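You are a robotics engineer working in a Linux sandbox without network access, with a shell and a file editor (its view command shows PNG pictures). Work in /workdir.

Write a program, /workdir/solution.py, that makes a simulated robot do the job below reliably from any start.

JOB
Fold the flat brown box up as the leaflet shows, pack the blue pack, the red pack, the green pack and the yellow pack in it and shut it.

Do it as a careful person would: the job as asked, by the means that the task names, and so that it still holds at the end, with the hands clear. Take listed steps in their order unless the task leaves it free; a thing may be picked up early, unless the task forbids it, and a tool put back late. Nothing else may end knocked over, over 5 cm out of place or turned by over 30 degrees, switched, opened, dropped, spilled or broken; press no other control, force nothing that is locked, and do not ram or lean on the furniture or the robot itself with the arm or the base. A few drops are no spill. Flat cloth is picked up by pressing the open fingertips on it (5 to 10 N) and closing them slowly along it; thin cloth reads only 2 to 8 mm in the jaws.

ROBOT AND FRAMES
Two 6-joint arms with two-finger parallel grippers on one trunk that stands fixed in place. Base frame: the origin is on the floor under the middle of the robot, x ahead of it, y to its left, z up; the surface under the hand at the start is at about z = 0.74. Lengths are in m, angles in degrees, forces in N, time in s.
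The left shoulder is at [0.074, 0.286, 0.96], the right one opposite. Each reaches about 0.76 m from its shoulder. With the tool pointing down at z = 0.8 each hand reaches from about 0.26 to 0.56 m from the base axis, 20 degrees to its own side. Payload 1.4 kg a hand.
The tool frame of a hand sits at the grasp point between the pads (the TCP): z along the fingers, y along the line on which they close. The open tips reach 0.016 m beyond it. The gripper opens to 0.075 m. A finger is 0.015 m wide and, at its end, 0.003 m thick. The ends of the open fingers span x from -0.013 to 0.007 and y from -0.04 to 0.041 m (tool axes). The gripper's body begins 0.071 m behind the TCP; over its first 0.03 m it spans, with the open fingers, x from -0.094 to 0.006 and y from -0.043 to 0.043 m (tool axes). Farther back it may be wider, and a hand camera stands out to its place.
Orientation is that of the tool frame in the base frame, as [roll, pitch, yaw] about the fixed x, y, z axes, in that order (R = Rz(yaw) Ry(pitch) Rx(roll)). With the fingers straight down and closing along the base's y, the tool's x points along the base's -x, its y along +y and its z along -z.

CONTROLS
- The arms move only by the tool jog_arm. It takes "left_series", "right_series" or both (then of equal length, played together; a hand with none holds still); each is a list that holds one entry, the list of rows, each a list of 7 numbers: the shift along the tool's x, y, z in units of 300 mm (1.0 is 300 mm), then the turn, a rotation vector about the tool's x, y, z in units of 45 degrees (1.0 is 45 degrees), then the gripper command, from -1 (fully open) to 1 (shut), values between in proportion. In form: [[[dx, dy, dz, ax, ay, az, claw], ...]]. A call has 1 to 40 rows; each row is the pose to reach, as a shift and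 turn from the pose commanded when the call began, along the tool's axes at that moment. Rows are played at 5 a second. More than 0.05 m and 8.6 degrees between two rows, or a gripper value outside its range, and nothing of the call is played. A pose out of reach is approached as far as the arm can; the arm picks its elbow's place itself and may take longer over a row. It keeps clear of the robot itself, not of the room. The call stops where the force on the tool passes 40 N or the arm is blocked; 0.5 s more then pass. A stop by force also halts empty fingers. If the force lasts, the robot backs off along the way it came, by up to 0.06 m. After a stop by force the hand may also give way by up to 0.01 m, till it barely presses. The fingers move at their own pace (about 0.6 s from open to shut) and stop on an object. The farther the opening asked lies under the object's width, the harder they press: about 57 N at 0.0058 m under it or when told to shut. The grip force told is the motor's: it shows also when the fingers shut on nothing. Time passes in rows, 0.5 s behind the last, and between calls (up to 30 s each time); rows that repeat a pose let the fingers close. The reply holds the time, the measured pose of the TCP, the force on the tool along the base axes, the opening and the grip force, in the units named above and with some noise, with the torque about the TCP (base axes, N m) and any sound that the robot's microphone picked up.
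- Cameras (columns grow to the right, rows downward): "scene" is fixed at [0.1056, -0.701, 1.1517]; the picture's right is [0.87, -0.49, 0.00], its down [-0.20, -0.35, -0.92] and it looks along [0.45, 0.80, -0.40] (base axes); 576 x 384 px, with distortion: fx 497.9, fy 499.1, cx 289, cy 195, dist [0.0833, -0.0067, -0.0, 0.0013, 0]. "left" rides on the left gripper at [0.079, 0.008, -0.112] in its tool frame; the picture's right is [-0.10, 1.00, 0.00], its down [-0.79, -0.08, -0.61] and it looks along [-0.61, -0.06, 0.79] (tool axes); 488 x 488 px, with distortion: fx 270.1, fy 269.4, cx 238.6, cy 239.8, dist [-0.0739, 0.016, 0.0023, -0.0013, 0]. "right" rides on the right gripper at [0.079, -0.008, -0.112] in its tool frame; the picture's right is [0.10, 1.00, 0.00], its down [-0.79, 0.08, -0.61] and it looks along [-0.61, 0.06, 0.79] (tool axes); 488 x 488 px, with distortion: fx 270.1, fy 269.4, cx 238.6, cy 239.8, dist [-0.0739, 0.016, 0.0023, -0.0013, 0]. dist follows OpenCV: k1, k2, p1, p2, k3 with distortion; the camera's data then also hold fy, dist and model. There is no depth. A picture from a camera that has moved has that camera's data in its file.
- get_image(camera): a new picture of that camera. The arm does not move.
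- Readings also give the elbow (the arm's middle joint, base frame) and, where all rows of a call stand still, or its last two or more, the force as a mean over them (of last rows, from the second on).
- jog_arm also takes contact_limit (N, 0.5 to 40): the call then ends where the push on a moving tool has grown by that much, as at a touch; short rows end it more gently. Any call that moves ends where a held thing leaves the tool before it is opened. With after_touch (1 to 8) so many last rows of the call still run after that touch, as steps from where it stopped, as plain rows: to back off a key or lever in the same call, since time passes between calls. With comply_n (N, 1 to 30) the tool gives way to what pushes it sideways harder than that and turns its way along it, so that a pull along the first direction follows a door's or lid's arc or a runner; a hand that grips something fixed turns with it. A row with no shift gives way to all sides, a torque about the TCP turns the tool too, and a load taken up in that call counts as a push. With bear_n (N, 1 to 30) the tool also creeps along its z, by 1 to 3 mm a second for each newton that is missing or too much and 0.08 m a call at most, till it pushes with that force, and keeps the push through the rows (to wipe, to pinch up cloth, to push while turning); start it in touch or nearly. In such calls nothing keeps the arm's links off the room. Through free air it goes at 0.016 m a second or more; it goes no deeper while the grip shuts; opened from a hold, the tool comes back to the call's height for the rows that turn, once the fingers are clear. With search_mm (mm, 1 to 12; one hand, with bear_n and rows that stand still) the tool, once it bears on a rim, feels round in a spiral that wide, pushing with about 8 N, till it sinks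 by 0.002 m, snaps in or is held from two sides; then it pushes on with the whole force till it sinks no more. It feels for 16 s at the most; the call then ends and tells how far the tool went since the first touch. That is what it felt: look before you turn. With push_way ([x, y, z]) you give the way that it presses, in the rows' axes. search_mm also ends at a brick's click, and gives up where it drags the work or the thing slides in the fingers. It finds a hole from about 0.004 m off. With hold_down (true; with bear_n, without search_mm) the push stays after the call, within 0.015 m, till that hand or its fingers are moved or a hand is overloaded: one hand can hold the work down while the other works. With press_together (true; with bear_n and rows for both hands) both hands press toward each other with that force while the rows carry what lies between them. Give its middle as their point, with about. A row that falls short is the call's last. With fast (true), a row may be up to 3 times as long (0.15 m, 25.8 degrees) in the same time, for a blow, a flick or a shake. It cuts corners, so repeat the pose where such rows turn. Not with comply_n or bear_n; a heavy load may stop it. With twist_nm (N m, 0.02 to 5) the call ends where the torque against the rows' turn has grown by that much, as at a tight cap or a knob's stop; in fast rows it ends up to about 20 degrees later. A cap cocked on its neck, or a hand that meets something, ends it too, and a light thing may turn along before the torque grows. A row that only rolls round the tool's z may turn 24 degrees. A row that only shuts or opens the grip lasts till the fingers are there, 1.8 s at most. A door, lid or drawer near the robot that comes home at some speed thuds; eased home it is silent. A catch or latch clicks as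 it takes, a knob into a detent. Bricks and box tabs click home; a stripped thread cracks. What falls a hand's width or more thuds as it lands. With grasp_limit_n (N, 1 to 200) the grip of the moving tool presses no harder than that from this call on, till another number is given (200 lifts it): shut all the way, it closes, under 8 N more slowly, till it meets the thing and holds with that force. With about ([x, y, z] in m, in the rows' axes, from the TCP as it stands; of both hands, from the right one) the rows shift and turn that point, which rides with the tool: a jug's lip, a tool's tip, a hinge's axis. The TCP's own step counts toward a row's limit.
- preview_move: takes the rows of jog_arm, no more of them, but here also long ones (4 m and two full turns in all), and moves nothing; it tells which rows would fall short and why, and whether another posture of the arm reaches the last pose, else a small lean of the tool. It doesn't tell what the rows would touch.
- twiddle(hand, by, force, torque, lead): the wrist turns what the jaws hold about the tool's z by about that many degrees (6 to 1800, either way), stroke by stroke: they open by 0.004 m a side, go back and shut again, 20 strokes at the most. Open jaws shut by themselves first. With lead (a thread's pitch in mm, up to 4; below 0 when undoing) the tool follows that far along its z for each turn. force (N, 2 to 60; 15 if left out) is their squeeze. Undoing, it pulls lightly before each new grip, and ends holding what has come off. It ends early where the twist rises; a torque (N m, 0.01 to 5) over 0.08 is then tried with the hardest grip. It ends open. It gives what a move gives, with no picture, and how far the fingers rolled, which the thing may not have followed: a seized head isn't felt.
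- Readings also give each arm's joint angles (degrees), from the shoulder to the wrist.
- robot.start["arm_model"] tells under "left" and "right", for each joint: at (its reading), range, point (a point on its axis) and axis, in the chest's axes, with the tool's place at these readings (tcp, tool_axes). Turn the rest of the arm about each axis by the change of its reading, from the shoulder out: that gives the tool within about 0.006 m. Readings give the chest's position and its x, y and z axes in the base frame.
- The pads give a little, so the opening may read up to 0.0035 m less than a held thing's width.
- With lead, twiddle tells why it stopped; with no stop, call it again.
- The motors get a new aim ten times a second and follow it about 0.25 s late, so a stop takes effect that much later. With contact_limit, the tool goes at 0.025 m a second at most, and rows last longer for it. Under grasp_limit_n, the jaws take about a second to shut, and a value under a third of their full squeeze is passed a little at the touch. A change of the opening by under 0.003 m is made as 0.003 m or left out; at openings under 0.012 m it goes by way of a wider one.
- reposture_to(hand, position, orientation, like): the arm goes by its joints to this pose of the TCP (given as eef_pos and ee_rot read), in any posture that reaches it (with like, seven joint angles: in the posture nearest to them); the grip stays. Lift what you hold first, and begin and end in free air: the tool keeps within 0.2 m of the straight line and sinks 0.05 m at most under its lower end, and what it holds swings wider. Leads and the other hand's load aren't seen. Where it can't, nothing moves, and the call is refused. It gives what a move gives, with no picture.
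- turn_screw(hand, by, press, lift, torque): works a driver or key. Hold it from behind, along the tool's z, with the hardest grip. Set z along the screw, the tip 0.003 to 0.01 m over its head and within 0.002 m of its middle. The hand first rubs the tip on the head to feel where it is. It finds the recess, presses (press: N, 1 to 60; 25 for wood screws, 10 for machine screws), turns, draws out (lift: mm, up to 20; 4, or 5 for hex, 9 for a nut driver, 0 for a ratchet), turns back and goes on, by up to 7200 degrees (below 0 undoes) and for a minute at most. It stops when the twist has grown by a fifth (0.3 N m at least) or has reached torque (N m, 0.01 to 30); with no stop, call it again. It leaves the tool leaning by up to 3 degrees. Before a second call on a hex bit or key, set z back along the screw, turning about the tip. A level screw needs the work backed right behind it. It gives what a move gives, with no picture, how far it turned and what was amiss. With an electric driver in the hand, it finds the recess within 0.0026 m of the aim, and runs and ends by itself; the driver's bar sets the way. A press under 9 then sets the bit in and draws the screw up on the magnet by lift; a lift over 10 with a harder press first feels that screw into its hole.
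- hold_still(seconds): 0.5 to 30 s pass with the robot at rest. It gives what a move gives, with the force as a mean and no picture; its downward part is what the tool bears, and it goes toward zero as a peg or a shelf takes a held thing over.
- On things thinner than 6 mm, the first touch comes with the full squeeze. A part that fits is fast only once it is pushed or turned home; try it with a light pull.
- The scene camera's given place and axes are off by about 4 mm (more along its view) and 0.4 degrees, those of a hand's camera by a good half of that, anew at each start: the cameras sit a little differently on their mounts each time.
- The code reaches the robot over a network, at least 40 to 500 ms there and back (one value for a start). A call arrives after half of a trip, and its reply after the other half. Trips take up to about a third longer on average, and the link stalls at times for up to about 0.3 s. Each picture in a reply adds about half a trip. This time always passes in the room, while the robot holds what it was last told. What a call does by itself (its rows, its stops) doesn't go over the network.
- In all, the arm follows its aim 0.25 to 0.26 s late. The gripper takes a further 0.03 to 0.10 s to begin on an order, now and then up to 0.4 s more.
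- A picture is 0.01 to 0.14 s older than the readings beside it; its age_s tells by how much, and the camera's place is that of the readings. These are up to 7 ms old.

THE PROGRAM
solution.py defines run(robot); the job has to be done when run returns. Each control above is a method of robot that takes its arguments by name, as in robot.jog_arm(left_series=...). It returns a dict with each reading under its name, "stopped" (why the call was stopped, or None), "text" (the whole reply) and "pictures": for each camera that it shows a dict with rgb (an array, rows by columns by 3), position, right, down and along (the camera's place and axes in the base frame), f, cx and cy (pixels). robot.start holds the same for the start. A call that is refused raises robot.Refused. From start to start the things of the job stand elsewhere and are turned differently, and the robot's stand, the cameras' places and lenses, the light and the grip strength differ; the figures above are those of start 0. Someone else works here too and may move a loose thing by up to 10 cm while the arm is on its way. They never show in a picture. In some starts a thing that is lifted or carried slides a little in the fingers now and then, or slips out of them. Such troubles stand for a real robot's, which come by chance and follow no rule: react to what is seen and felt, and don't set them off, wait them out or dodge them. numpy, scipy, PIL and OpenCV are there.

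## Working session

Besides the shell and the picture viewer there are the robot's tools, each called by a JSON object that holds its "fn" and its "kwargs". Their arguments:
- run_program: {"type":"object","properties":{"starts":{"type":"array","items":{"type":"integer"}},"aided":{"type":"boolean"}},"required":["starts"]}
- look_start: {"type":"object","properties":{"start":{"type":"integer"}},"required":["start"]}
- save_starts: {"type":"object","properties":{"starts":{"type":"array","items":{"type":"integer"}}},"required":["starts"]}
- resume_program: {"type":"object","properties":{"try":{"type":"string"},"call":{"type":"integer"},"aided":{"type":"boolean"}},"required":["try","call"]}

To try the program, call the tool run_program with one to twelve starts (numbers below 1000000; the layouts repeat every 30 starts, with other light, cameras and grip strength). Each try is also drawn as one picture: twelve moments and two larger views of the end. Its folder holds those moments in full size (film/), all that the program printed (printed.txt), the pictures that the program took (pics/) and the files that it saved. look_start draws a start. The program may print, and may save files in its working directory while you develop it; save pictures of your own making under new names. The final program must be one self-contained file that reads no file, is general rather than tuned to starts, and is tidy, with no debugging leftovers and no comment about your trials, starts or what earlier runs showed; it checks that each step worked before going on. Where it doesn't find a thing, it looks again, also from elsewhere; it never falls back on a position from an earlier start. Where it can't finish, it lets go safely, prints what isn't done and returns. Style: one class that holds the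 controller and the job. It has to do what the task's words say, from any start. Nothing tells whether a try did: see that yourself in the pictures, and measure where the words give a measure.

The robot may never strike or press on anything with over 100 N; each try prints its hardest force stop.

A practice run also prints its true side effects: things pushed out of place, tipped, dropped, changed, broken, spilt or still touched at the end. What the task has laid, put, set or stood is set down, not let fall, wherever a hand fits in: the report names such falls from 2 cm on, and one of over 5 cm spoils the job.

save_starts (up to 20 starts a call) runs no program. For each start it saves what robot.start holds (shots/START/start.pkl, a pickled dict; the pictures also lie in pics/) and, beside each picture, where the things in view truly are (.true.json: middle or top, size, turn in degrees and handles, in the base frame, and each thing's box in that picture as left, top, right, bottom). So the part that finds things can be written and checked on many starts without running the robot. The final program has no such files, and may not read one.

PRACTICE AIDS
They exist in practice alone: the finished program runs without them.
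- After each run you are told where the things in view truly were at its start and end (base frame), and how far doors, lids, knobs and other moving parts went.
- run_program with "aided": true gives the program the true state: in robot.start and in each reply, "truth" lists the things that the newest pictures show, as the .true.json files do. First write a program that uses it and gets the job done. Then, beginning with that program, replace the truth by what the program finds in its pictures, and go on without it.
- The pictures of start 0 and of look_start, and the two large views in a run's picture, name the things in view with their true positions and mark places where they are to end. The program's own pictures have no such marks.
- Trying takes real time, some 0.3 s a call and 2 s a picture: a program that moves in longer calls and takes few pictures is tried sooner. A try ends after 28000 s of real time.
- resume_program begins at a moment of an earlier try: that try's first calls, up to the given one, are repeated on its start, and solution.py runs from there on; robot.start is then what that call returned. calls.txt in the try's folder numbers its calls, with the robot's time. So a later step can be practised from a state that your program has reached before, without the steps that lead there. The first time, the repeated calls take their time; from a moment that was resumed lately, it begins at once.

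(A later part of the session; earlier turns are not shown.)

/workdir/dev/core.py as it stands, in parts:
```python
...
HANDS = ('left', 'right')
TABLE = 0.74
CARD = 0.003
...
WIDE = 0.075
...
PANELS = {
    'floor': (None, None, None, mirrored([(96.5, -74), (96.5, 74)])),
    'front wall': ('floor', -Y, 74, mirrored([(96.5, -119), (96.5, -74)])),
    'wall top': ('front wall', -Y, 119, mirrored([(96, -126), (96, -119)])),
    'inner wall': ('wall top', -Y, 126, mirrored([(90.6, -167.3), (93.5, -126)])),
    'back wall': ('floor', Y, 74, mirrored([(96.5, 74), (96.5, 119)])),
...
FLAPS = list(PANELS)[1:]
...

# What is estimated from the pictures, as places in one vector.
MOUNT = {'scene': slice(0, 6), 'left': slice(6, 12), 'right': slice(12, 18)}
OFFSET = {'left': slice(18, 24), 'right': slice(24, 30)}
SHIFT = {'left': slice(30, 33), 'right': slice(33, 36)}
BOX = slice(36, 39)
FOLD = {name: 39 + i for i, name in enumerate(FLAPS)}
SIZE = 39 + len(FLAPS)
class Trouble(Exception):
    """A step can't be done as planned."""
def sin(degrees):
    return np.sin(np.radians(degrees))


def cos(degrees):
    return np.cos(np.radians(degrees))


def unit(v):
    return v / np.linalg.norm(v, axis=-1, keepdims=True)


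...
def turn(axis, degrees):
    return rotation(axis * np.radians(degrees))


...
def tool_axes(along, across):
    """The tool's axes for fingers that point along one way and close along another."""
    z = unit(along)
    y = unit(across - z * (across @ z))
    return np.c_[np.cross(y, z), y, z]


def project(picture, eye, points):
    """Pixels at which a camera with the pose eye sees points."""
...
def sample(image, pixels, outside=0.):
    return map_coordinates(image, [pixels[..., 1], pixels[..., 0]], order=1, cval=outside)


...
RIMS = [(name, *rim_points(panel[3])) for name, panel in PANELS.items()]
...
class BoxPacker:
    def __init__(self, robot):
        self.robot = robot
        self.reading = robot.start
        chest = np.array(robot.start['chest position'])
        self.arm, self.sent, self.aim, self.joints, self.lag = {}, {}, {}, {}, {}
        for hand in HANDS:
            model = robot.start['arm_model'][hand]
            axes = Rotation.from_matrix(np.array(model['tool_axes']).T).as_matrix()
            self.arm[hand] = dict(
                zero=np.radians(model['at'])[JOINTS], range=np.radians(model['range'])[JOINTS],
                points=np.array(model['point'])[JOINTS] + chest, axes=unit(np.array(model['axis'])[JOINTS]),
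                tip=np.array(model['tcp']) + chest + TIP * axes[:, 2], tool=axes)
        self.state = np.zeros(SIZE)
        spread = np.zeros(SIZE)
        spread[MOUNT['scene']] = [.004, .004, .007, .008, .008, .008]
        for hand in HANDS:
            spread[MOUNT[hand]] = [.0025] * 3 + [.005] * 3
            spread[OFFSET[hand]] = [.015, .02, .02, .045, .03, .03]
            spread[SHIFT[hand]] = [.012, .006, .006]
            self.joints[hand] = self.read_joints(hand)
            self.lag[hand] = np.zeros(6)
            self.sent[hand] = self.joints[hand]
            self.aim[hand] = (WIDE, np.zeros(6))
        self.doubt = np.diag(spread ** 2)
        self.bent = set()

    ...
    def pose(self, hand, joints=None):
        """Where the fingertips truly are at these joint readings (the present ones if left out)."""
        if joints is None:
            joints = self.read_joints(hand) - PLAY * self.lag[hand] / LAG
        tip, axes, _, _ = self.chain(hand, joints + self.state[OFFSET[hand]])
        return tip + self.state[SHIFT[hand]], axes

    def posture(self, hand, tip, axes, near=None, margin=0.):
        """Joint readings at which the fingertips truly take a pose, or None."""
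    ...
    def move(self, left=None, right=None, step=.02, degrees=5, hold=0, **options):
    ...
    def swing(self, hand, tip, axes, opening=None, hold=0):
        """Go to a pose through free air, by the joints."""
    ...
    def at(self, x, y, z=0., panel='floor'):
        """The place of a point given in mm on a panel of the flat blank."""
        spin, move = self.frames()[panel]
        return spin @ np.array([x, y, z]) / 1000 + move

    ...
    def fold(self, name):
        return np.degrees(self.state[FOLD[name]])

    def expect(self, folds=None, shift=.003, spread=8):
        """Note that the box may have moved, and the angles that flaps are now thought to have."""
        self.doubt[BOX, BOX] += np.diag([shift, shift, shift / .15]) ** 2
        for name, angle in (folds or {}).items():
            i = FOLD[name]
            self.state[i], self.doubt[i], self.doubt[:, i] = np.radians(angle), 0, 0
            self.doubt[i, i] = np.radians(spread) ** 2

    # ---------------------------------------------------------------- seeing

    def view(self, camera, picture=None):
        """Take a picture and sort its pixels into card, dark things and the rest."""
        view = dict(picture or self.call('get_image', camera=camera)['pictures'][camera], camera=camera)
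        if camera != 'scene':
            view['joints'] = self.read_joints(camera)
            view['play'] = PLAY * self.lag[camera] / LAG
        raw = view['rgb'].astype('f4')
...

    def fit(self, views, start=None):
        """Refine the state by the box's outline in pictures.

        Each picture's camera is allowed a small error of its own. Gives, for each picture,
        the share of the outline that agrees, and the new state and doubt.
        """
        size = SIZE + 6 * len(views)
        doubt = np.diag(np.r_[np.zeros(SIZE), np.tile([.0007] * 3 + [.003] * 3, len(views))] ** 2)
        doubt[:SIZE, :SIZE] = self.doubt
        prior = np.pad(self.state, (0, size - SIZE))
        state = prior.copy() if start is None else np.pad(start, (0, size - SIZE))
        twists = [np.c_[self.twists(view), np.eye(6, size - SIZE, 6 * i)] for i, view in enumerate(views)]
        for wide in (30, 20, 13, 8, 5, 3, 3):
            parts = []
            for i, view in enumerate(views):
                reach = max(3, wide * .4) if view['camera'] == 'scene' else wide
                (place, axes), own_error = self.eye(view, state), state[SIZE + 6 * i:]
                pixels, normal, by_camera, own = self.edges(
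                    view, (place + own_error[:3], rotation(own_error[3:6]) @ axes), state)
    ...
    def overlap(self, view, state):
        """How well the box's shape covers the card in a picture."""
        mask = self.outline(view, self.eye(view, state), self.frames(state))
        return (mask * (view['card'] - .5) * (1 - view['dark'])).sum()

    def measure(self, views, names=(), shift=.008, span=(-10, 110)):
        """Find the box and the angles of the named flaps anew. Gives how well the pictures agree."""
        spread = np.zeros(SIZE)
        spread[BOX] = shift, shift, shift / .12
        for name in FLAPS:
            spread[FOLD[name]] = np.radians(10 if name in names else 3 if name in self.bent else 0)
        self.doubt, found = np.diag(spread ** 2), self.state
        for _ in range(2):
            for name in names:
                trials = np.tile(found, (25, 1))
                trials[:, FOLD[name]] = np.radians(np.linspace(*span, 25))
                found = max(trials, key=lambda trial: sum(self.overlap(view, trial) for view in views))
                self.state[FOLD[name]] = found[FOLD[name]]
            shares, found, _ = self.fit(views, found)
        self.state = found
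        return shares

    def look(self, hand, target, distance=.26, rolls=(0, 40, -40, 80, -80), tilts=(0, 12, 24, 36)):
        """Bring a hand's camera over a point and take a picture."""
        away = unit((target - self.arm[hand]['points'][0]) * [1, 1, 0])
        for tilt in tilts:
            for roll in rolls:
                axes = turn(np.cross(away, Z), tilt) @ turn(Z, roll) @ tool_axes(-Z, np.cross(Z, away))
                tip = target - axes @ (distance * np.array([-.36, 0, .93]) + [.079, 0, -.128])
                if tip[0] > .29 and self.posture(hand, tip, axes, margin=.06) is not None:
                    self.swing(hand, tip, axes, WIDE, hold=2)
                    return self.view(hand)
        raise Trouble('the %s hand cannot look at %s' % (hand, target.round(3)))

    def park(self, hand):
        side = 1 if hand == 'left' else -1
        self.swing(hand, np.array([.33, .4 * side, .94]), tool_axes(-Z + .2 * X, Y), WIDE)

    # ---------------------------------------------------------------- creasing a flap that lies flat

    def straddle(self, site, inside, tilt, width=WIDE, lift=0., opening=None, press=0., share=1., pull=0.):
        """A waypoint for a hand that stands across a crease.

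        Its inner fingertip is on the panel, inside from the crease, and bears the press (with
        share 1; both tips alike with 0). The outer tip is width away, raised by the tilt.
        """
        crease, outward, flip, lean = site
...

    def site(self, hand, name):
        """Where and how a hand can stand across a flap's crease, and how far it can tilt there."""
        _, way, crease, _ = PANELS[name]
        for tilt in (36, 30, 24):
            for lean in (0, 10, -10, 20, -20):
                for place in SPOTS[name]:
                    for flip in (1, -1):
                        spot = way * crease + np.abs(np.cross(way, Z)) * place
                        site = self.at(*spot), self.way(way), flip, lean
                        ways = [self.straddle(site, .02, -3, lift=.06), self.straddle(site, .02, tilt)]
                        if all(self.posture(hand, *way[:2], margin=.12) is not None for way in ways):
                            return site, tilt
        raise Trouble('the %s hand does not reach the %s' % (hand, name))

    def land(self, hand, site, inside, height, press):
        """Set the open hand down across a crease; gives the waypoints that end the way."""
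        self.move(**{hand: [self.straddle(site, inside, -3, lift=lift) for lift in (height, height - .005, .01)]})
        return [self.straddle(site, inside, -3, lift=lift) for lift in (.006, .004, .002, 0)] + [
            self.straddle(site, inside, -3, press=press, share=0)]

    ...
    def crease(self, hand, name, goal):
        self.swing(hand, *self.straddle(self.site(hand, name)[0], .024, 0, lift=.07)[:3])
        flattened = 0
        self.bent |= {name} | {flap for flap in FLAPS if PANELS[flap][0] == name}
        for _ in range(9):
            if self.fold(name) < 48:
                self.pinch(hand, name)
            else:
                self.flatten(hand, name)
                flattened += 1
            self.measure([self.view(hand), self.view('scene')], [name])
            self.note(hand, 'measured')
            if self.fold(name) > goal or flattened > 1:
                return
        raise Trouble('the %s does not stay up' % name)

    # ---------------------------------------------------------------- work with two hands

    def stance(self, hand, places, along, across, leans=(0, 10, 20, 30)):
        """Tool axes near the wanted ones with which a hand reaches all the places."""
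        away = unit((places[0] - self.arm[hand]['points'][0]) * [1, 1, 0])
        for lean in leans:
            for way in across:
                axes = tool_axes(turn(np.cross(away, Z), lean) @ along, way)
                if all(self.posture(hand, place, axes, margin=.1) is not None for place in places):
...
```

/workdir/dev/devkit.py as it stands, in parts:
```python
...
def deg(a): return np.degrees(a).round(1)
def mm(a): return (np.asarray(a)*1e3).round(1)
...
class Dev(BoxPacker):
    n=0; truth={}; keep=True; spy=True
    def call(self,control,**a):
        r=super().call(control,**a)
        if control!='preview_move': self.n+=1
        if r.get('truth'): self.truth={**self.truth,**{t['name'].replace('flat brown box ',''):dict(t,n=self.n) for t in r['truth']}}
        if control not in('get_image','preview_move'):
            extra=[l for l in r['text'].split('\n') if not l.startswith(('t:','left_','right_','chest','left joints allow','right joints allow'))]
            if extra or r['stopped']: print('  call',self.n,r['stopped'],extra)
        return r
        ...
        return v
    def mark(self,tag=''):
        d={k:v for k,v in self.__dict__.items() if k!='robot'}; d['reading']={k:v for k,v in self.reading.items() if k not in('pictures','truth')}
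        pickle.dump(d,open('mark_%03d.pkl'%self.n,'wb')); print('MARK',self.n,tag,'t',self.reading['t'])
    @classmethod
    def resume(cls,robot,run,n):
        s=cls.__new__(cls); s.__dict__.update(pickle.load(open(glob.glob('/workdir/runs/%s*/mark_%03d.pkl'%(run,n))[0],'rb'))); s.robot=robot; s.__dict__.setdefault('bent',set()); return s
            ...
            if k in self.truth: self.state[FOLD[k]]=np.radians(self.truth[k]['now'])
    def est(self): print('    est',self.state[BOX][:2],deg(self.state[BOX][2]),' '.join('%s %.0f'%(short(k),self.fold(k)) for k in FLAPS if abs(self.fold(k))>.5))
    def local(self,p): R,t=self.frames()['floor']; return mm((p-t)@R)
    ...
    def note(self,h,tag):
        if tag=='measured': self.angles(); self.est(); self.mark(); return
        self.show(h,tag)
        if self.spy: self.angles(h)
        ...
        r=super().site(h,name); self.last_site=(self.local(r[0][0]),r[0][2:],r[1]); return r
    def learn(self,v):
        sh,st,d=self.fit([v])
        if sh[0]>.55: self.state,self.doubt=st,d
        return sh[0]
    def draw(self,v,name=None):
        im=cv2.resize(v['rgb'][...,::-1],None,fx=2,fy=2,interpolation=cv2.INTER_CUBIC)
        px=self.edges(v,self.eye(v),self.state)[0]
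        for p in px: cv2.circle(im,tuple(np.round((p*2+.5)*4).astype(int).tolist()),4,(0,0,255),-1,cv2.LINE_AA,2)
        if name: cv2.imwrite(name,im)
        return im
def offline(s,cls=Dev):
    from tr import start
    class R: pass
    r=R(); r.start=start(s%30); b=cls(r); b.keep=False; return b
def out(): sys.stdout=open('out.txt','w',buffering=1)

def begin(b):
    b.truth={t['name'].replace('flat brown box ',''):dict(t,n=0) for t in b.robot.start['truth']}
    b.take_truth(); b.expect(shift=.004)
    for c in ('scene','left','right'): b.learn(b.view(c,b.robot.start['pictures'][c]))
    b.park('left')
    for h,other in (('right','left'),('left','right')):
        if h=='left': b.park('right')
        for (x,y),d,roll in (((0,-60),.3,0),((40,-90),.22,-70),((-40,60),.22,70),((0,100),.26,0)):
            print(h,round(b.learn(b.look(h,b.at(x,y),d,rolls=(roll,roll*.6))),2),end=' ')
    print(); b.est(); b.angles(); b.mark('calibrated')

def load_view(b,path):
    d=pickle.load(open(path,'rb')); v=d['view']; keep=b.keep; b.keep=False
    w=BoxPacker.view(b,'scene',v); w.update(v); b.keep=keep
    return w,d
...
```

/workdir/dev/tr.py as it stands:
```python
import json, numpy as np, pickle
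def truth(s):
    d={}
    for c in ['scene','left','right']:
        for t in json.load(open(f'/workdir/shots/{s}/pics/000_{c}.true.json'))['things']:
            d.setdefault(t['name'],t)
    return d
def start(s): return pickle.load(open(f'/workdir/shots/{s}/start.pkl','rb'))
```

```bash
cd /workdir && python3 - <<'E'
s=open('dev/core.py').read()
# --- state / doubt
s=s.replace("        spread = np.zeros(SIZE)\n        spread[MOUNT['scene']]","        spread = np.zeros(BOX.start)\n        spread[MOUNT['scene']]")
a=s.index("    def expect("); b=s.index("    # ---------------------------------------------------------------- seeing")
s=s[:a]+s[b:]
s=s.replace("    def fit(self, views, start=None):","    def fit(self, views, known, start):")
s=s.replace("doubt[:SIZE, :SIZE] = self.doubt","doubt[:SIZE, :SIZE] = known")
s=s.replace("state = prior.copy() if start is None else np.pad(start, (0, size - SIZE))","state = np.pad(start, (0, size - SIZE))")
s=s.replace("""        Each picture's camera is allowed a small error of its own. Gives, for each picture,
        the share of the outline that agrees, and the new state and doubt.""","""        The state's covariance is given, and each picture's camera is allowed a small error of its
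        own. Gives the share of the outline that agrees in each, the new state and its covariance.""")
a=s.index("    def measure("); b=s.index("    def look(")
s=s[:a]+'''    def measure(self, views, names=(), learn=False, span=(-10, 110)):
        """Find the box and the angles of the named flaps anew. Tells whether the pictures agree.

        With learn, they also correct what is known of the cameras and the arms.
        """
        spread = np.zeros(SIZE)
        spread[BOX] = .01, .01, .08
        for name in FLAPS:
            spread[FOLD[name]] = np.radians(10 if name in names else 3 if name in self.bent else 0)
        known, before = np.diag(spread ** 2), self.state.copy()
        if learn:
            known[:BOX.start, :BOX.start] = self.doubt
        found = before
        for _ in range(2):
            for name in names:
                trials = np.tile(found, (25, 1))
                trials[:, FOLD[name]] = np.radians(np.linspace(*span, 25))
                found = max(trials, key=lambda trial: sum(self.overlap(view, trial) for view in views))
                self.state[FOLD[name]] = found[FOLD[name]]
            shares, found, after = self.fit(views, known, found)
        self.note(shares, 'shares')
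        good = np.median([share for share, view in zip(shares, views) if view['camera'] != 'scene']) > .5
        self.state = found if good else before
        if good and learn:
            self.doubt = after[:BOX.start, :BOX.start]
        return good

    def search(self, views, radius, turns):
        """Look for the box within a radius of where it was, by its shape as cast on the table."""
        cell, half = .005, 90
        ticks = np.arange(-half - int(radius / cell), half + int(radius / cell) + 1) * cell
        centre = self.at(0, 0)
        ground = centre + np.stack([*np.meshgrid(ticks, ticks), np.zeros((len(ticks),) * 2)], -1)
        sights = []
        for view in views:
            eye = self.eye(view)
            seen = sample((view['card'] - .5) * (1 - view['dark']), project(view, eye, ground))
            sights.append((eye[0], (seen * ((ground - eye[0]) @ eye[1][:, 2] > .05)).astype('f4')))
        found = []
        for angle in turns:
            trial = self.state.copy()
            trial[BOX][2] += np.radians(angle)
            frames, score = self.frames(trial), 0
            for place, seen in sights:
                shape = np.zeros((2 * half + 1,) * 2, 'f4')
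                for name, points, _ in RIMS:
                    rays = points @ frames[name][0].T + frames[name][1] - place
                    cast = place + rays * (TABLE + CARD - place[2]) / np.minimum(rays[:, 2:], -.02) - centre
                    cv2.fillPoly(shape, [np.round(cast[:, :2] / cell + half).astype('i4')], 1)
                score = score + cv2.matchTemplate(seen, shape, cv2.TM_CCORR)
            _, best, _, corner = cv2.minMaxLoc(score)
            trial[BOX][:2] += (np.array(corner) - int(radius / cell)) * cell
            found.append((best, trial))
        self.state = max(found, key=lambda entry: entry[0])[1]

    def sight_fingertips(self, hand, views):
        """Correct a hand camera's mount by where the open fingertips show in its pictures."""
        def expected(state):
            tip, axes = self.pose(hand, views[0]['joints'] - views[0]['play'])
            tips = tip + np.array([[.006, -.0396, 0], [.006, .0396, 0]]) @ axes.T
            return project(views[0], self.eye(views[0], state), tips)

        grid, seen = np.mgrid[-24:24:.25, -24:24:.25][::-1].transpose(1, 2, 0), []
        for view in views:
            image, tips = cv2.GaussianBlur(view['rgb'].astype('f4').max(2), (0, 0), .6), []
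            for guess in expected(self.state):
                patch = sample(image, guess + grid)
                light, dark = np.median(patch[:30]), np.percentile(patch[-20:], 10)
                parts = cv2.connectedComponents((patch < (light + dark) / 2).astype('u1'))[1]
                finger = parts == np.bincount(parts[-1], minlength=2)[1:].argmax() + 1
                top = finger.any(1).argmax()
                if top > 0 and light > 2 * dark:
                    tips.append(guess + [grid[top:top + 12][finger[top:top + 12], 0].mean(), grid[top, 0, 1]])
            if len(tips) == 2:
                seen.append(tips)
        if len(seen) > 2:
            slopes = np.zeros((4, BOX.start))
            for i in range(SIZE)[MOUNT[hand]]:
                slopes[:, i] = (expected(self.state + np.eye(SIZE)[i] * 1e-5) - expected(self.state)).ravel() * 1e5
            gain = self.doubt @ slopes.T @ np.linalg.inv(slopes @ self.doubt @ slopes.T + .5 * np.eye(4))
            self.state[:BOX.start] += gain @ (np.median(seen, 0) - expected(self.state)).ravel()
            self.doubt -= gain @ slopes @ self.doubt

'''+s[b:]
a=s.index("    # ---------------------------------------------------------------- creasing")
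s=s[:a]+'''    def survey(self, hand, names=(), here=True):
        """Measure the box from where the hand stands; failing that, from above and further off."""
        if here and self.measure([self.view(hand), self.view('scene')], names):
            return
        views = []
        for spot, radius, angle in (((0, 30), .03, 12), ((0, -40), .12, 30), ((0, 100), .15, 60)):
            views.append(self.look(hand, self.at(*spot), .3))
            both = views + [self.view('scene')]
            self.search(both, radius, range(-angle, angle + 1, 3))
            if self.measure(both, names):
                return
        raise Trouble('the box is not to be seen')

    def calibrate(self, hand):
        """Learn how far an arm's readings and its camera are off, by the box seen from several sides."""
        views = [self.look(hand, self.at(*spot), distance, (roll, roll * .6, 0)) for spot, distance, roll in (
            ((0, -40), .3, 0), ((50, -70), .21, -70), ((-50, 50), .21, 70), ((0, 90), .26, 0))]
        self.sight_fingertips(hand, views)
        views.append(self.view('scene'))
        for radius, angle in ((.02, 6), (.15, 45), (.25, 180)):
            self.search(views, radius, range(-angle, angle + 1, 3))
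            if self.measure(views, learn=True):
                return
        raise Trouble('the box is not to be seen')

'''+s[a:]
a=s.index("    # ---------------------------------------------------------------- work with two hands")
s=s[:a]+'''    # ---------------------------------------------------------------- ears

    def sweep(self, hand, name, press=22):
        """Stand on the card with one fingertip and swing an ear round with the other."""
        side, (_, end, _, _) = PANELS[name][0], PANELS[name]
        outward = PANELS[side][1]
        anchor, path = SWEEPS[self.fold(name) > 45]
        anchor = self.at(*(outward * anchor[0] + end * anchor[1] + Z * 3))

        def waypoint(point, lift=0., load=0.):
            span = self.at(*(outward * point[0] + end * point[1] + Z * point[2])) - anchor
            width, flat = min(np.linalg.norm(span), WIDE), unit(span * [1, 1, 0])
            along = np.cross(np.cross(unit(span), Z), unit(span))
            axes = tool_axes(-along, span * np.cross(outward, end)[2] * -1)
            return (anchor + unit(span) * width / 2 + Z * lift, axes, width,
                    np.r_[-load * Z, np.cross(-unit(span) * width / 2, -load * Z)])

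        self.swing(hand, *waypoint(path[0], .065)[:3])
        self.move(**{hand: [waypoint(path[0], lift) for lift in (.06, .05, .04, .03, .02, .01)]})
        ways = [waypoint(path[0], lift) for lift in (.006, .003, 0)] + [waypoint(path[0], 0, press)]
        for a, b in zip(path, path[1:]):
            ways += [waypoint(point, 0, press) for point in np.linspace(a, b, 4)[1:]]
        self.move(**{hand: ways}, hold=12, grasp_limit_n=14)
        self.note(hand, 'swept')
        ways = [waypoint(point, 0, press) for point in path[:-4:-1]]
        self.move(**{hand: ways + [waypoint(path[-3]), waypoint(path[-3], .06)]})
        self.move(**{hand: (None, None, WIDE)}, hold=3)

    def fold_ear(self, hand, name, goal=78):
        for _ in range(5):
            self.sweep(hand, name)
            self.survey(hand, [name])
            self.note(hand, 'measured')
            if self.fold(name) > goal:
                return
        raise Trouble('the %s does not stay folded in' % name)

    # ---------------------------------------------------------------- moving the box on the table

    def stance(self, hand, places, along, across, leans=(0, 10, 20, 30)):
        """Tool axes near the wanted ones with which a hand reaches all the places."""
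        away = unit((places[0] - self.arm[hand]['points'][0]) * [1, 1, 0])
        for lean in leans:
            for way in across:
                axes = tool_axes(turn(np.cross(away, Z), lean) @ along, way)
                if all(self.posture(hand, place, axes, margin=.1) is not None for place in places):
                    return axes
        raise Trouble('the %s hand does not reach %s' % (hand, places[0].round(3)))

    def rise(self, hand, height=.08):
        tip = self.pose(hand, self.joints[hand])[0]
        self.move(**{hand: [(tip, None, None, np.zeros(3)), (tip + Z * height,)]})

    def drag(self, hand, shift, angle, press=9):
        """Press the open fingertips on the floor and slide the box. It turns only while it slides."""
        centre = self.at(0, 0, 3)
        spot = unit(self.way(Y) * (self.way(Y) @ Y)) * .025
        detour = np.sqrt(max((angle * .0045) ** 2 - shift @ shift, 0)) / 2
        corners = [centre, centre + shift / 2 + Y * detour * np.sign(.3 - centre[1] - shift[1] / 2), centre + shift]
        away = unit((centre - self.arm[hand]['points'][0]) * [1, 1, 0])
        for lean in (0, 12, 24, 36):
            axes = turn(Z, -angle / 2) @ tool_axes(sin(lean) * away - cos(lean) * Z, np.cross(Z, away))
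            ways = [(corner + turn(Z, angle * i / 2) @ spot, turn(Z, angle * i / 2) @ axes)
                    for i, corner in enumerate(corners)]
            if all(self.posture(hand, tip + Z * .07, axes, margin=.1) is not None for tip, axes in ways):
                break
        self.swing(hand, ways[0][0] + Z * .07, ways[0][1], WIDE)
        path = [(ways[0][0] + Z * lift,) for lift in (.06, .012, .006, .002)] + [(*ways[0], None, -press * Z)]
        for a, b in zip(ways, ways[1:]):
            load = press * (.3 * (b[0] - a[0]) / max(np.linalg.norm(b[0] - a[0]), .01) - Z)
            path += [(*a, None, load), (*b, None, load)]
        self.move(**{hand: path}, step=.012, hold=1)
        self.rise(hand, .06)
        self.state[BOX] += shift[0], shift[1], np.radians(angle)

    def bring(self, y, slack=.02):
        """Slide the box square to the robot, to its place for the work that comes next."""
        for _ in range(7):
            shift = np.array([self.station, y, TABLE]) - self.at(0, 0)
            angle = (90 - np.degrees(self.state[BOX][2])) % 180 - 90
            if abs(shift[0]) < .014 and abs(shift[1]) < slack and abs(angle) < 5:
                return
            self.drag('left', shift, angle)
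            self.survey('left', here=False)
            self.note('left', 'measured')
        raise Trouble('the box does not slide into place')

    def find_box(self):
        views = [self.view(camera, picture) for camera, picture in self.robot.start['pictures'].items()]
        self.state[BOX] = .47, .12, 0
        self.search(views, .25, range(0, 360, 4))
        self.park('left')
        self.calibrate('right')
        self.park('right')
        self.calibrate('left')
        self.station = min(self.state[BOX][0], .45)
'''
s=s.replace('''# What is estimated''','''# An ear's two sweeps, in mm outwards, endwards and up: the standing fingertip, and the path of the other.
SWEEPS = {False: ((41, 110), [(116, 110, 9), (95, 112, 9), (74, 107, 9), (62, 92, 9), (58, 75, 10), (64, 60, 11),
                              (72, 51, 12)]),
          True: ((20, 56), [(62, 100, 9), (57, 80, 9), (57, 64, 9), (63, 52, 9), (72, 44, 10), (80, 40, 10)])}

# What is estimated''')
s=s.replace('''        self.move(**{hand: [self.straddle(site, inside, -3, lift=lift) for lift in (height, height - .005, .01)]})
''','''        first = min(inside, .03)
        self.move(**{hand: [self.straddle(site, first, -3, lift=lift) for lift in (height, height - .005, .022)] + [
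            self.straddle(site, inside, -3, lift=lift) for lift in (.014, .01)]}, step=.012)
''')
s=s.replace("            self.measure([self.view(hand), self.view('scene')], [name])\n","            self.survey(hand, [name])\n")
open('dev/core.py','w').write(s)
s=open('dev/devkit.py').read()
a=s.index("    def learn("); b=s.index("    def draw(")
s=s[:a]+s[b:]
a=s.index("    def measure("); b=s.index("    def site(")
s=s[:a]+s[b:]
s=s.replace("        if tag=='measured':","        if tag=='shares': self.shares=np.round(h,2); return\n        if tag=='measured':")
s=s.replace("print('    est',","print('    est',self.shares,").replace("spy=True","spy=True; shares=None")
s=s.replace("self.est(); self.mark(); return","self.est(); self.mark(quiet=True); return").replace("def mark(self,tag=''):","def mark(self,tag='',quiet=False):").replace("; print('MARK',self.n,tag,'t',self.reading['t'])","\n        if not quiet: print('MARK',self.n,tag,'t',self.reading['t'])")
a=s.index("def begin("); b=s.index("def load_view(")
s=s[:a]+s[b:]
open('dev/devkit.py','w').write(s)
E
cat > /tmp/a.py <<'E'
import sys; sys.path.insert(0,'/workdir/dev')
from devkit import *
from tr import truth
for s in range(30):
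    b=offline(s); t0=time.time()
    views=[b.view(c,p) for c,p in b.robot.start['pictures'].items()]
    b.state[BOX]=.47,.12,0; b.search(views,.25,range(0,360,4))
    t=truth(s)['flat brown box']; e=b.state[BOX]
    print(s,mm(e[:2]-t['centre'][:2]).round(),round((np.degrees(e[2])-t['yaw']+180)%360-180),end=' | ')
print(time.time()-t0)
# fingertips against the calibration of run 028
b=offline(14)
V=[load_view(b,f)[0] for f in sorted(glob.glob('/workdir/runs/028*/view_0*'))][:11]
print([v['camera'] for v in V])
b.state[BOX]=.47,.12,0; b.search(V[:3],.25,range(0,360,4))
for h,vs in (('right',V[3:7]),('left',V[7:11])):
    b.sight_fingertips(h,vs); print(b.state[MOUNT[h]]); b.search(vs+V[:1],.02,range(-6,7,3)); t0=time.time(); print(b.measure(vs+V[:1],learn=True),time.time()-t0); b.est(); print(b.state[MOUNT[h]],deg(b.state[OFFSET[h]]),mm(b.state[SHIFT[h]]))
old=Dev.resume(None,'028',18)
for h in HANDS:
    print(old.state[MOUNT[h]],deg(old.state[OFFSET[h]]),mm(old.state[SHIFT[h]]))
    for p in ((.3,.1),(.5,.1),(.4,.0)):
        for y in (X,Y):
            q=old.posture(h,np.array([*p,.745]),tool_axes(-Z+.3*X,y))
            if q is not None: print('  ',h,p,mm(b.pose(h,q)[0]-old.pose(h,q)[0]))
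E
python3 /tmp/a.py
```

```text
0 [3. 2.] -1 | 1 [-8. 12.] 3 | 2 [-11.  -3.] 2 | 3 [-3. -2.] -2 | 4 [ 10. -19.] 0 | 5 [-6.  7.] 1 | 6 [-6. -5.] 0 | 7 [ 4. -8.] 0 | 8 [-6. -7.] -1 | 9 [0. 7.] -1 | 10 [-7. -9.] -2 | 11 [  5. -14.] 1 | 12 [  6. -20.] 2 | 13 [4. 4.] -1 | 14 [-10.   6.] 2 | 15 [ 12. -10.] -2 | 16 [  4. -16.] -2 | 17 [ 4. 20.] 2 | 18 [-4. 17.] -3 | 19 [6. 1.] 1 | 20 [10. -2.] 0 | 21 [ 3. -4.] -1 | 22 [ 2. 13.] 2 | 23 [-1. -1.] -4 | 24 [4. 4.] 1 | 25 [ 8. -4.] 1 | 26 [-5. 10.] 2 | 27 [ 6. -3.] -1 | 28 [ 0. -2.] 1 | 29 [  2. -12.] -2 | 0.7325568199157715
['left', 'right', 'scene', 'right', 'right', 'right', 'right', 'left', 'left', 'left', 'left']
[ 0.0034 -0.0018  0.0019  0.0009  0.0022 -0.0003]
True 0.5242054462432861
    est [0.98 0.98 0.9  0.99 0.98] [0.4074 0.0915] -1.7 
[ 0.003  -0.0025  0.0014 -0.0045  0.0055  0.0008] [ 0.3  0.3  0.1 -3.1  0.   2.6] [-6.2 -4.5  1.2]
[ 0.0005 -0.0003 -0.0027  0.0004 -0.0006 -0.0001]
True 0.5213403701782227
    est [0.93 0.93 0.97 0.96 0.97] [0.4071 0.0913] -1.9 
[ 0.001  -0.0009 -0.0033 -0.0041 -0.0046 -0.0006] [ 0.3  0.3  0.6 -1.1 -0.4 -3.3] [ 4.5 -0.6  2.6]
[-0.0004 -0.0022 -0.0032 -0.0045 -0.0034 -0.0006] [ 0.4  0.3  1.4 -1.8 -0.5 -3. ] [3.  1.5 6.5]
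   left (0.3, 0.1) [ 4.  -3.4 -2. ]
   left (0.3, 0.1) [ 4.1 -2.8 -2.1]
   left (0.5, 0.1) [ 3.7 -1.8 -1.3]
   left (0.5, 0.1) [ 3.5 -1.3 -1.3]
   left (0.4, 0.0) [ 3.7 -2.5 -1.3]
   left (0.4, 0.0) [ 3.7 -2.1 -1.4]
[ 0.0041  0.0009 -0.0033 -0.0068  0.0059  0.0033] [-0.3  1.2 -0.1 -3.7 -0.1  2. ] [-14.1  -1.3   1.7]
   right (0.3, 0.1) [ 3.4 -0.8  5.4]
   right (0.4, 0.0) [3.8 0.  5.2]
```

```bash
cd /workdir && python3 - <<'E'
s=open('dev/core.py').read()
a=s.index("# An ear's two sweeps"); b=s.index("# What is estimated")
s=s[:a]+'''# An ear's sweeps: the angle up to which each is used, where one fingertip stands and the path of
# the other (mm outwards and endwards on the floor).
SWEEPS = ((28, (41, 107), ((116, 108), (95, 108), (76, 104), (64, 91))),
          (62, (31, 76), ((89, 109), (70, 96), (60, 78), (62, 62), (68, 52))),
          (180, (18, 62), ((67, 97), (59, 78), (60, 62), (68, 50), (81, 42))))

'''+s[b:]
s=s.replace("anchor, path = SWEEPS[self.fold(name) > 45]","anchor, path = next(sweep[1:] for sweep in SWEEPS if self.fold(name) < sweep[0])")
s=s.replace("end * point[1] + Z * point[2])) - anchor","end * point[1] + Z * 8.5)) - anchor")
s=s.replace("width, flat = min(np.linalg.norm(span), WIDE), unit(span * [1, 1, 0])","width = min(np.linalg.norm(span), WIDE)")
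s=s.replace("for point in path[:-4:-1]]","for point in path[:0:-1]]").replace("[waypoint(path[-3]), waypoint(path[-3], .06)]","[waypoint(path[1]), waypoint(path[1], .06)]")
s=s.replace("def fold_ear(self, hand, name, goal=78):\n        for _ in range(5):","def fold_ear(self, hand, name, goal=80):\n        for _ in range(6):")
open('dev/core.py','w').write(s)
E
cat > solution.py <<'E'
import sys; sys.path.insert(0,'/workdir/dev')
from devkit import *
def run(robot):
    out(); b=Dev(robot); b.find_box(); b.note('left','measured')
    b.bring(.34); b.calibrate('left'); b.note('left','measured')
    for name in ('left side','right side'):
        print('==',name); b.crease('left',name,76)
    b.bring(.34); b.mark('sides')
    for name in ('left back ear','right back ear'):
        print('==',name); b.fold_ear('left',name)
E
```

```text
(no output)
```

{"fn": "run_program", "kwargs": {"starts": [14,16], "aided": true}}

```text
start 14: the program crashed; ended at 282 s after 151 calls; force stops 0; side effects: none; picture: runs/037_start14/film.png
truly, at the start (base frame, m): flat brown box middle [0.405, 0.094, 0.741], turned -2.0 degrees; blue pack middle [0.277, -0.298, 0.755], turned -61.0 degrees; flat brown box inside top [0.405, 0.095, 0.743], turned -2.0 degrees; red pack middle [0.456, -0.223, 0.754], turned 81.0 degrees; green pack middle [0.317, -0.181, 0.75], turned 179.0 degrees; yellow pack middle [0.385, -0.183, 0.749], turned 22.0 degrees; flat brown box left side middle [0.285, 0.097, 0.741], turned to 0.0 degrees (shut 90.0, open 0.0); flat brown box left front ear middle [0.282, -0.002, 0.741], turned to -0.0 degrees (shut 90.0, open 0.0); flat brown box left back ear middle [0.289, 0.194, 0.741], turned to 0.0 degrees (shut 90.0, open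 0.0); flat brown box front wall middle [0.402, -0.003, 0.741], turned to -0.0 degrees (shut 90.0, open 0.0); flat brown box wall top middle [0.401, -0.029, 0.741], turned to -0.0 degrees (shut 90.0, open 0.0); flat brown box inner wall middle [0.4, -0.054, 0.741], turned to 0.0 degrees (shut 90.0, open 0.0); flat brown box back wall middle [0.408, 0.19, 0.741], turned to -0.0 degrees (shut 90.0, open 0.0); flat brown box left lid wing middle [0.302, 0.288, 0.741], turned to 0.0 degrees (shut 90.0, open 0.0); flat brown box right side middle [0.524, 0.09, 0.741], turned to 0.0 degrees (shut 90.0, open 0.0); flat brown box right front ear middle [0.52, -0.009, 0.741], turned to -0.0 degrees (shut 90.0, open 0.0)
truly, at the end (base frame, m): flat brown box middle [0.396, 0.334, 0.742], turned 2.0 degrees; blue pack middle [0.277, -0.298, 0.755], turned -61.0 degrees; flat brown box inside top [0.396, 0.336, 0.743], turned 2.0 degrees; red pack middle [0.456, -0.223, 0.754], turned 81.0 degrees; green pack middle [0.317, -0.181, 0.75], turned 179.0 degrees; yellow pack middle [0.385, -0.183, 0.749], turned 22.0 degrees; flat brown box left back ear middle [0.312, 0.421, 0.765], turned to 41.5 degrees (shut 90.0, open 0.0); flat brown box back wall middle [0.393, 0.431, 0.742], turned to -0.0 degrees (shut 90.0, open 0.0); flat brown box left lid wing middle [0.282, 0.522, 0.742], turned to 0.2 degrees (shut 90.0, open 0.0); flat brown box left side middle [0.298, 0.331, 0.764], turned to 84.6 degrees (shut 90.0, open 0.0); flat brown box lid middle [0.391, 0.522, 0.742], turned to 0.1 degrees (shut 90.0, open 0.0); flat brown box right back ear middle [0.495, 0.433, 0.763], turned to -1.3 degrees (shut 90.0, open 0.0); flat brown box lid flap middle [0.388, 0.609, 0.742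], turned to 0.0 degrees (shut 90.0, open 0.0); flat brown box right side middle [0.497, 0.337, 0.764], turned to 79.2 degrees (shut 90.0, open 0.0); flat brown box right lid wing middle [0.5, 0.528, 0.742], turned to 0.0 degrees (shut 90.0, open 0.0); flat brown box left front ear middle [0.296, 0.232, 0.764], turned to -8.5 degrees (shut 90.0, open 0.0)
truly, parts that move: flat brown box left side turns from 90 (shut) to 0 (open) degrees: 0 at the start, 0 to 147.8 on the way, 84.6 at the end; flat brown box left front ear turns from 90 (shut) to 0 (open) degrees: -0 at the start, -26.2 to -0 on the way, -8.5 at the end; flat brown box left back ear turns from 90 (shut) to 0 (open) degrees: 0 at the start, -26.6 to 73.7 on the way, 41.5 at the end; flat brown box front wall turns from 90 (shut) to 0 (open) degrees: -0 at the start, -0 to 0.6 on the way, 0.6 at the end; flat brown box wall top turns from 90 (shut) to 0 (open) degrees: -0 at the start, -0 to -0 on the way, -0 at the end; flat brown box inner wall turns from 90 (shut) to 0 (open) degrees: 0 at the start, 0 to 0 on the way, -0 at the end; flat brown box back wall turns from 90 (shut) to 0 (open) degrees: -0 at the start, -3.1 to 0.1 on the way, -0 at the end; flat brown box left lid wing turns from 90 (shut) to 0 (open) degrees: 0 at the start, 0 to 0.2 on the way, 0.2 at the end
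Traceback (most recent call last):
  File "solution.py", line 10, in run
    print('==',name); b.fold_ear('left',name)
                      ~~~~~~~~~~^^^^^^^^^^^^^
  File "/workdir/dev/core.py", line 748, in fold_ear
    raise Trouble('the %s does not stay folded in' % name)
core.Trouble: the left back ear does not stay folded in

start 16: the program crashed; ended at 153 s after 68 calls; force stops 0; side effects: none; picture: runs/037_start16/film.png
truly, at the start (base frame, m): flat brown box middle [0.441, 0.141, 0.741], turned 46.0 degrees; blue pack middle [0.528, -0.105, 0.755], turned -129.0 degrees; flat brown box inside top [0.44, 0.143, 0.743], turned 46.0 degrees; red pack middle [0.363, -0.172, 0.754], turned -55.0 degrees; green pack middle [0.485, -0.229, 0.75], turned 30.0 degrees; yellow pack middle [0.636, -0.246, 0.749], turned -26.0 degrees; flat brown box left back ear middle [0.289, 0.123, 0.741], turned to 0.0 degrees (shut 90.0, open 0.0); flat brown box left side middle [0.358, 0.056, 0.741], turned to 0.0 degrees (shut 90.0, open 0.0); flat brown box back wall middle [0.371, 0.209, 0.741], turned to -0.0 degrees (shut 90.0, open 0.0); flat brown box left lid wing middle [0.228, 0.196, 0.741], turned to 0.0 degrees (shut 90.0, open 0.0); flat brown box left front ear middle [0.429, -0.013, 0.741], turned to -0.0 degrees (shut 90.0, open 0.0); flat brown box lid middle [0.306, 0.273, 0.741], turned to -0.0 degrees (shut 90.0, open 0.0); flat brown box front wall middle [0.51, 0.074, 0.741], turned to -0.0 degrees (shut 90.0, open 0.0); flat brown box wall top middle [0.529, 0.056, 0.741], turned to -0.0 degrees (shut 90.0, open 0.0); flat brown box inner wall middle [0.547, 0.038, 0.741], turned to 0.0 degrees (shut 90.0, open 0.0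); flat brown box right back ear middle [0.455, 0.294, 0.741], turned to 0.0 degrees (shut 90.0, open 0.0)
truly, at the end (base frame, m): flat brown box middle [0.449, 0.349, 0.742], turned 10.0 degrees; blue pack middle [0.528, -0.105, 0.755], turned -129.0 degrees; flat brown box inside top [0.449, 0.35, 0.743], turned 10.0 degrees; red pack middle [0.363, -0.172, 0.754], turned -55.0 degrees; green pack middle [0.485, -0.229, 0.75], turned 30.0 degrees; yellow pack middle [0.636, -0.246, 0.749], turned -26.0 degrees; flat brown box back wall middle [0.433, 0.444, 0.742], turned to -0.0 degrees (shut 90.0, open 0.0); flat brown box left side middle [0.332, 0.328, 0.742], turned to 0.0 degrees (shut 90.0, open 0.0); flat brown box left back ear middle [0.315, 0.423, 0.742], turned to 0.0 degrees (shut 90.0, open 0.0); flat brown box front wall middle [0.466, 0.253, 0.742], turned to 0.0 degrees (shut 90.0, open 0.0); flat brown box left front ear middle [0.349, 0.23, 0.742], turned to 0.0 degrees (shut 90.0, open 0.0); flat brown box wall top middle [0.47, 0.228, 0.742], turned to 0.0 degrees (shut 90.0, open 0.0); flat brown box right side middle [0.566, 0.369, 0.742], turned to 0.0 degrees (shut 90.0, open 0.0); flat brown box lid middle [0.417, 0.534, 0.742], turned to 0.0 degrees (shut 90.0, open 0.0); flat brown box right back ear middle [0.55, 0.464, 0.742], turned to 0.0 degrees (shut 90.0, open 0.0); flat brown box inner wall middle [0.474, 0.203, 0.742], turned to 0.0 degrees (shut 90.0, open 0.0)
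truly, parts that move: flat brown box left back ear turns from 90 (shut) to 0 (open) degrees: 0 at the start, 0 to 0 on the way, 0 at the end; flat brown box left side turns from 90 (shut) to 0 (open) degrees: 0 at the start, 0 to 0 on the way, 0 at the end; flat brown box back wall turns from 90 (shut) to 0 (open) degrees: -0 at the start, -0 to -0 on the way, -0 at the end; flat brown box left lid wing turns from 90 (shut) to 0 (open) degrees: 0 at the start, 0 to 0 on the way, 0 at the end; flat brown box left front ear turns from 90 (shut) to 0 (open) degrees: -0 at the start, -0 to -0 on the way, 0 at the end; flat brown box lid turns from 90 (shut) to 0 (open) degrees: -0 at the start, -0 to -0 on the way, 0 at the end; flat brown box front wall turns from 90 (shut) to 0 (open) degrees: -0 at the start, -0 to 0.1 on the way, 0 at the end; flat brown box wall top turns from 90 (shut) to 0 (open) degrees: -0 at the start, -0 to -0 on the way, 0 at the end
Traceback (most recent call last):
  File "solution.py", line 5, in run
    b.bring(.34); b.calibrate('left'); b.note('left','measured')
    ~~~~~~~^^^^^
  File "/workdir/dev/core.py", line 798, in bring
    raise Trouble('the box does not slide into place')
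core.Trouble: the box does not slide into place
```

```bash
cd /workdir && cat runs/037*/out.txt | cut -c1-170
```

```text
    20 true ([0.405, 0.094, 0.741], -2.0, 0) 
    est [0.94 0.95 0.98 0.93 1.  ] [0.4024 0.0916] -1.8 
    26 true ([0.404, 0.252, 0.742], 3.0, 0) 
    est [0.98 0.99] [0.4018 0.2507] 3.0 
    32 true ([0.404, 0.304, 0.742], 4.0, 0) 
    est [0.97 0.98] [0.4027 0.3018] 4.0 
    38 true ([0.405, 0.325, 0.742], 4.0, 0) 
    est [0.94 0.98] [0.4037 0.3236] 3.6 
    47 true ([0.405, 0.325, 0.742], 4.0, 0) 
    est [0.94 0.96 1.01 0.96 0.98] [0.4036 0.3235] 3.6 
== left side
top 50 l tip [-106.5    1.4   15.2] err [-10.9   1.4  -4. ] rot [-0.1  2.8  0.3] F [-5. -0. 27.] w 48.1 N 8.1
    51 true ([0.405, 0.325, 0.741], 3.0, 0) LS 50
    54 true ([0.406, 0.325, 0.742], 4.0, 0) LS 25
    est [0.67 0.93] [0.4037 0.3235] 3.8 LS 22 LFE -2 LBE 3
top 56 l tip [-83.3   0.1   4. ] err [  9.1   0.1 -15.2] rot [ 0.8 -1.8  0.8] F [-4. -1. 25.] w 14.1 N 1.4
    57 true ([0.404, 0.325, 0.741], 3.0, 0) LS 135
    60 true ([0.404, 0.325, 0.742], 3.0, 0) LBE -1 LFE -1 LS 66
    est [0.64 0.95] [0.4006 0.3227] 3.7 LS 67 LFE -1 LBE 2
closed 62 l tip [-64.5   1.5   5.9] err [-8.   1.5 -2.3] rot [-0.1  2.2  0.7] F [-4.  1. 26.] w 27.4 N 6.1
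    63 true ([0.404, 0.325, 0.741], 3.0, 0) LBE -16 LFE -16 LS 142
flat 64 l tip [-65.9   1.3   5.4] err [-8.7  1.3 -1.2] rot [0.4 2.1 0.2] F [-1.  0. 24.] w 27.2 N 5.3
    65 true ([0.404, 0.325, 0.741], 3.0, 0) LBE -19 LFE -19 LS 145
flat 66 l tip [-66.3   1.3   7.1] err [-8.8  1.3  2.3] rot [0.5 1.9 0.3] F [-1.  1. 27.] w 26.8 N 3.6
    67 true ([0.404, 0.325, 0.741], 3.0, 0) LBE -23 LFE -22 LS 146
flat 68 l tip [-67.1   1.1   8.4] err [-9.5  1.1  4.9] rot [0.5 1.8 0.3] F [-2.  1. 31.] w 26.6 N 2.3
    69 true ([0.404, 0.325, 0.741], 3.0, 0) LBE -27 LFE -26 LS 148
    72 true ([0.404, 0.325, 0.742], 3.0, 0) LBE -9 LFE -8 LS 86
    est [0.78 0.95] [0.4008 0.3242] 3.5 LS 85 LFE -2 LBE -3
== right side
top 75 l tip [81.5  0.2  5.1] err [-14.1   0.2 -14.1] rot [-1.6  3.  -0.2] F [ 8.  2. 20.] w 40.5 N 0.1
    76 true ([0.398, 0.325, 0.741], 3.0, 0) LS 86 RS 24
    79 true ([0.397, 0.325, 0.742], 3.0, 0) LBE -9 LFE -8 LS 86 RS 24
    est [0.95 0.96] [0.3957 0.3244] 2.9 LS 85 LFE -8 LBE -5 RS 24 RBE -2
top 81 l tip [63.  -0.5 -0.8] err [-28.6  -0.5 -20. ] rot [-0.9  6.   0.3] F [ 4.  1. 23.] w 20.9 N 0.0
    82 true ([0.391, 0.323, 0.741], 2.0, 0) LBE -9 LS 86 RS 120
    85 true ([0.393, 0.323, 0.742], 2.0, 0) LBE -9 LFE -8 LS 86 RS 61
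    est [0.96 0.97] [0.3925 0.3229] 2.4 LS 85 LFE -8 LBE -6 RS 63
closed 87 l tip [48.7  1.4  1. ] err [-9.7  1.4 -6.5] rot [-0.8  1.3  0.7] F [ 3.  1. 22.] w 24.1 N 5.6
    88 true ([0.386, 0.322, 0.741], 2.0, 0) LBE -9 LFE -8 LS 86 RFE -12 RS 143 RBE -13
flat 89 l tip [53.7  1.5 -2.2] err [-5.2  1.5 -8.3] rot [0.1 1.  0.8] F [ 1. -0. 25.] w 23.9 N 4.6
    90 true ([0.386, 0.322, 0.741], 2.0, 0) LBE -9 LS 86 RFE -15 RS 142 RBE -15
flat 91 l tip [60.5  0.8 -3.3] err [ 1.3  0.8 -7.9] rot [ 0.1 -0.1  0.3] F [ 2.  0. 23.] w 21.9 N 5.7
    92 true ([0.386, 0.322, 0.741], 2.0, 0) LS 86 RFE -2 RS 135 RBE -2
flat 93 l tip [66.5  0.2 -3.4] err [ 7.2  0.2 -6.8] rot [-0.1 -1.7  0.1] F [ 2. -0. 24.] w 22.4 N 8.6
    94 true ([0.386, 0.322, 0.741], 2.0, 0) LS 86 RFE -1 RS 113 RBE -1
    97 true ([0.374, 0.32, 0.742], 1.0, 0) LBE -9 LFE -8 LS 86 RFE -1 RS 79 RBE -1
    est [0.93 0.9 ] [0.3724 0.3204] 1.3 LS 86 LFE -8 LBE -6 RS 80 RFE -1 RBE -1
    103 true ([0.395, 0.336, 0.742], 1.0, 0) LBE -9 LFE -8 LS 86 RFE -1 RS 79 RBE -1
    est [0.97 0.96] [0.3937 0.3353] 1.5 LS 87 LFE -7 LBE -8 RS 80 RFE -1 RBE -1
MARK 103 sides t 178.9
== left back ear
swept 106 l tip [-79.7 104.9   5.7] err [-27.2   5.9  -0.1] rot [ 1.6  5.3 -1.8] F [-2.  4. 22.] w 29.6 N 5.8
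    107 true ([0.395, 0.336, 0.742], 2.0, 1) LID 3 LBE 22 BW -3 LFE -8 LS 102 RS 79 RBE -1
    111 true ([0.399, 0.335, 0.742], 1.0, 0) LBE 7 LFE -8 LS 86 RFE -1 RS 79 RBE -1
    est [0.92 0.99] [0.3967 0.3353] 1.2 LS 88 LFE -8 LBE -6 RS 80 RFE -1 RBE -3
swept 114 l tip [-75.8 105.3   5.2] err [-23.3   6.3  -0.6] rot [ 1.6  4.4 -2. ] F [-3.  3. 21.] w 30.0 N 5.4
    115 true ([0.398, 0.335, 0.742], 1.0, 1) LID 2 LBE 30 BW -3 LFE -8 LS 99 RS 79 RBE -1
    119 true ([0.4, 0.334, 0.742], 1.0, 0) LBE 14 LFE -8 LS 86 RFE -1 RS 79 RBE -1
    est [0.94 0.99] [0.3978 0.3349] 1.3 LS 88 LFE -8 LBE -7 RS 80 RFE -2 RBE -4
swept 122 l tip [-69.6 102.8   4.7] err [-17.1   3.8  -1. ] rot [ 1.   2.8 -2.5] F [-2.  4. 22.] w 30.4 N 5.3
    123 true ([0.399, 0.334, 0.742], 1.0, 0) LID 1 LBE 46 BW -1 LFE -8 LS 94 RS 79 RBE -1
    127 true ([0.4, 0.333, 0.742], 1.0, 0) LBE 23 LFE -8 LS 86 RFE -1 RS 79 RBE -1
    est [0.97 0.99] [0.3977 0.3345] 1.5 LS 88 LFE -8 LBE -6 RS 80 RFE -2 RBE -4
swept 130 l tip [-54.6  99.6   3.3] err [-2.1  0.6 -2.4] rot [ 0.7 -0.1 -0.8] F [ 1.  0. 20.] w 27.7 N 0.1
    131 true ([0.399, 0.334, 0.742], 1.0, 0) LBE 70 FW 1 LS 91 RS 79 RBE -1
    135 true ([0.399, 0.334, 0.742], 1.0, 0) LBE 38 LFE -8 FW 1 LS 86 RFE -1 RS 79 RBE -1
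    est [0.95 0.98] [0.3967 0.3338] 1.6 LS 88 LFE -8 LBE 15 RS 80 RFE -2 RBE -4
swept 138 l tip [-55.3 100.3   3.4] err [-2.8  1.3 -2.4] rot [ 0.9  0.1 -0.7] F [ 0.  0. 18.] w 27.6 N 0.0
    139 true ([0.397, 0.334, 0.742], 2.0, 0) LBE 71 FW 1 LS 88 RS 79 RBE -1
    143 true ([0.397, 0.334, 0.742], 2.0, 0) LBE 39 LFE -8 FW 1 LS 85 RFE -1 RS 79 RBE -1
    est [0.84 0.98] [0.3949 0.3331] 1.6 LS 88 LFE -8 LBE 25 RS 80 RFE -2 RBE -3
swept 146 l tip [-54.5  99.5   3.6] err [-2.   0.5 -2.2] rot [ 0.6  0.3 -0.9] F [-0.  0. 20.] w 27.9 N 0.1
    147 true ([0.396, 0.334, 0.742], 2.0, 0) LBE 74 FW 1 LS 88 RS 79 RBE -1
    151 true ([0.396, 0.334, 0.742], 2.0, 0) LBE 42 LFE -8 FW 1 LS 85 RFE -1 RS 79 RBE -1
    est [0.9  0.96] [0.3937 0.3338] 1.7 LS 87 LFE -8 LBE 25 RS 80 RFE -2 RBE -3
    20 true ([0.441, 0.141, 0.741], 46.0, 0) 
    est [0.94 0.96 0.92 0.96 0.92] [0.4469 0.1393] 46.3 
    29 true ([0.469, 0.296, 0.742], 43.0, 0) 
    est [0.93 0.95 0.98] [0.4759 0.2961] 43.8 
    38 true ([0.474, 0.356, 0.742], 38.0, 0) 
    est [0.93 0.95 0.96] [0.4813 0.3554] 38.6 
    44 true ([0.469, 0.358, 0.742], 31.0, 0) 
    est [0.94 0.99] [0.477  0.3562] 31.2 
    50 true ([0.464, 0.354, 0.742], 24.0, 0) 
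    est [0.93 1.  ] [0.4713 0.3524] 24.3 
    56 true ([0.459, 0.351, 0.742], 18.0, 0) 
    est [0.93 1.  ] [0.4664 0.3494] 19.0 
    62 true ([0.454, 0.352, 0.742], 14.0, 0) 
    est [0.94 1.  ] [0.4611 0.3504] 14.1 
    68 true ([0.449, 0.349, 0.742], 10.0, 0) 
    est [0.93 1.  ] [0.456  0.3466] 10.3 
```

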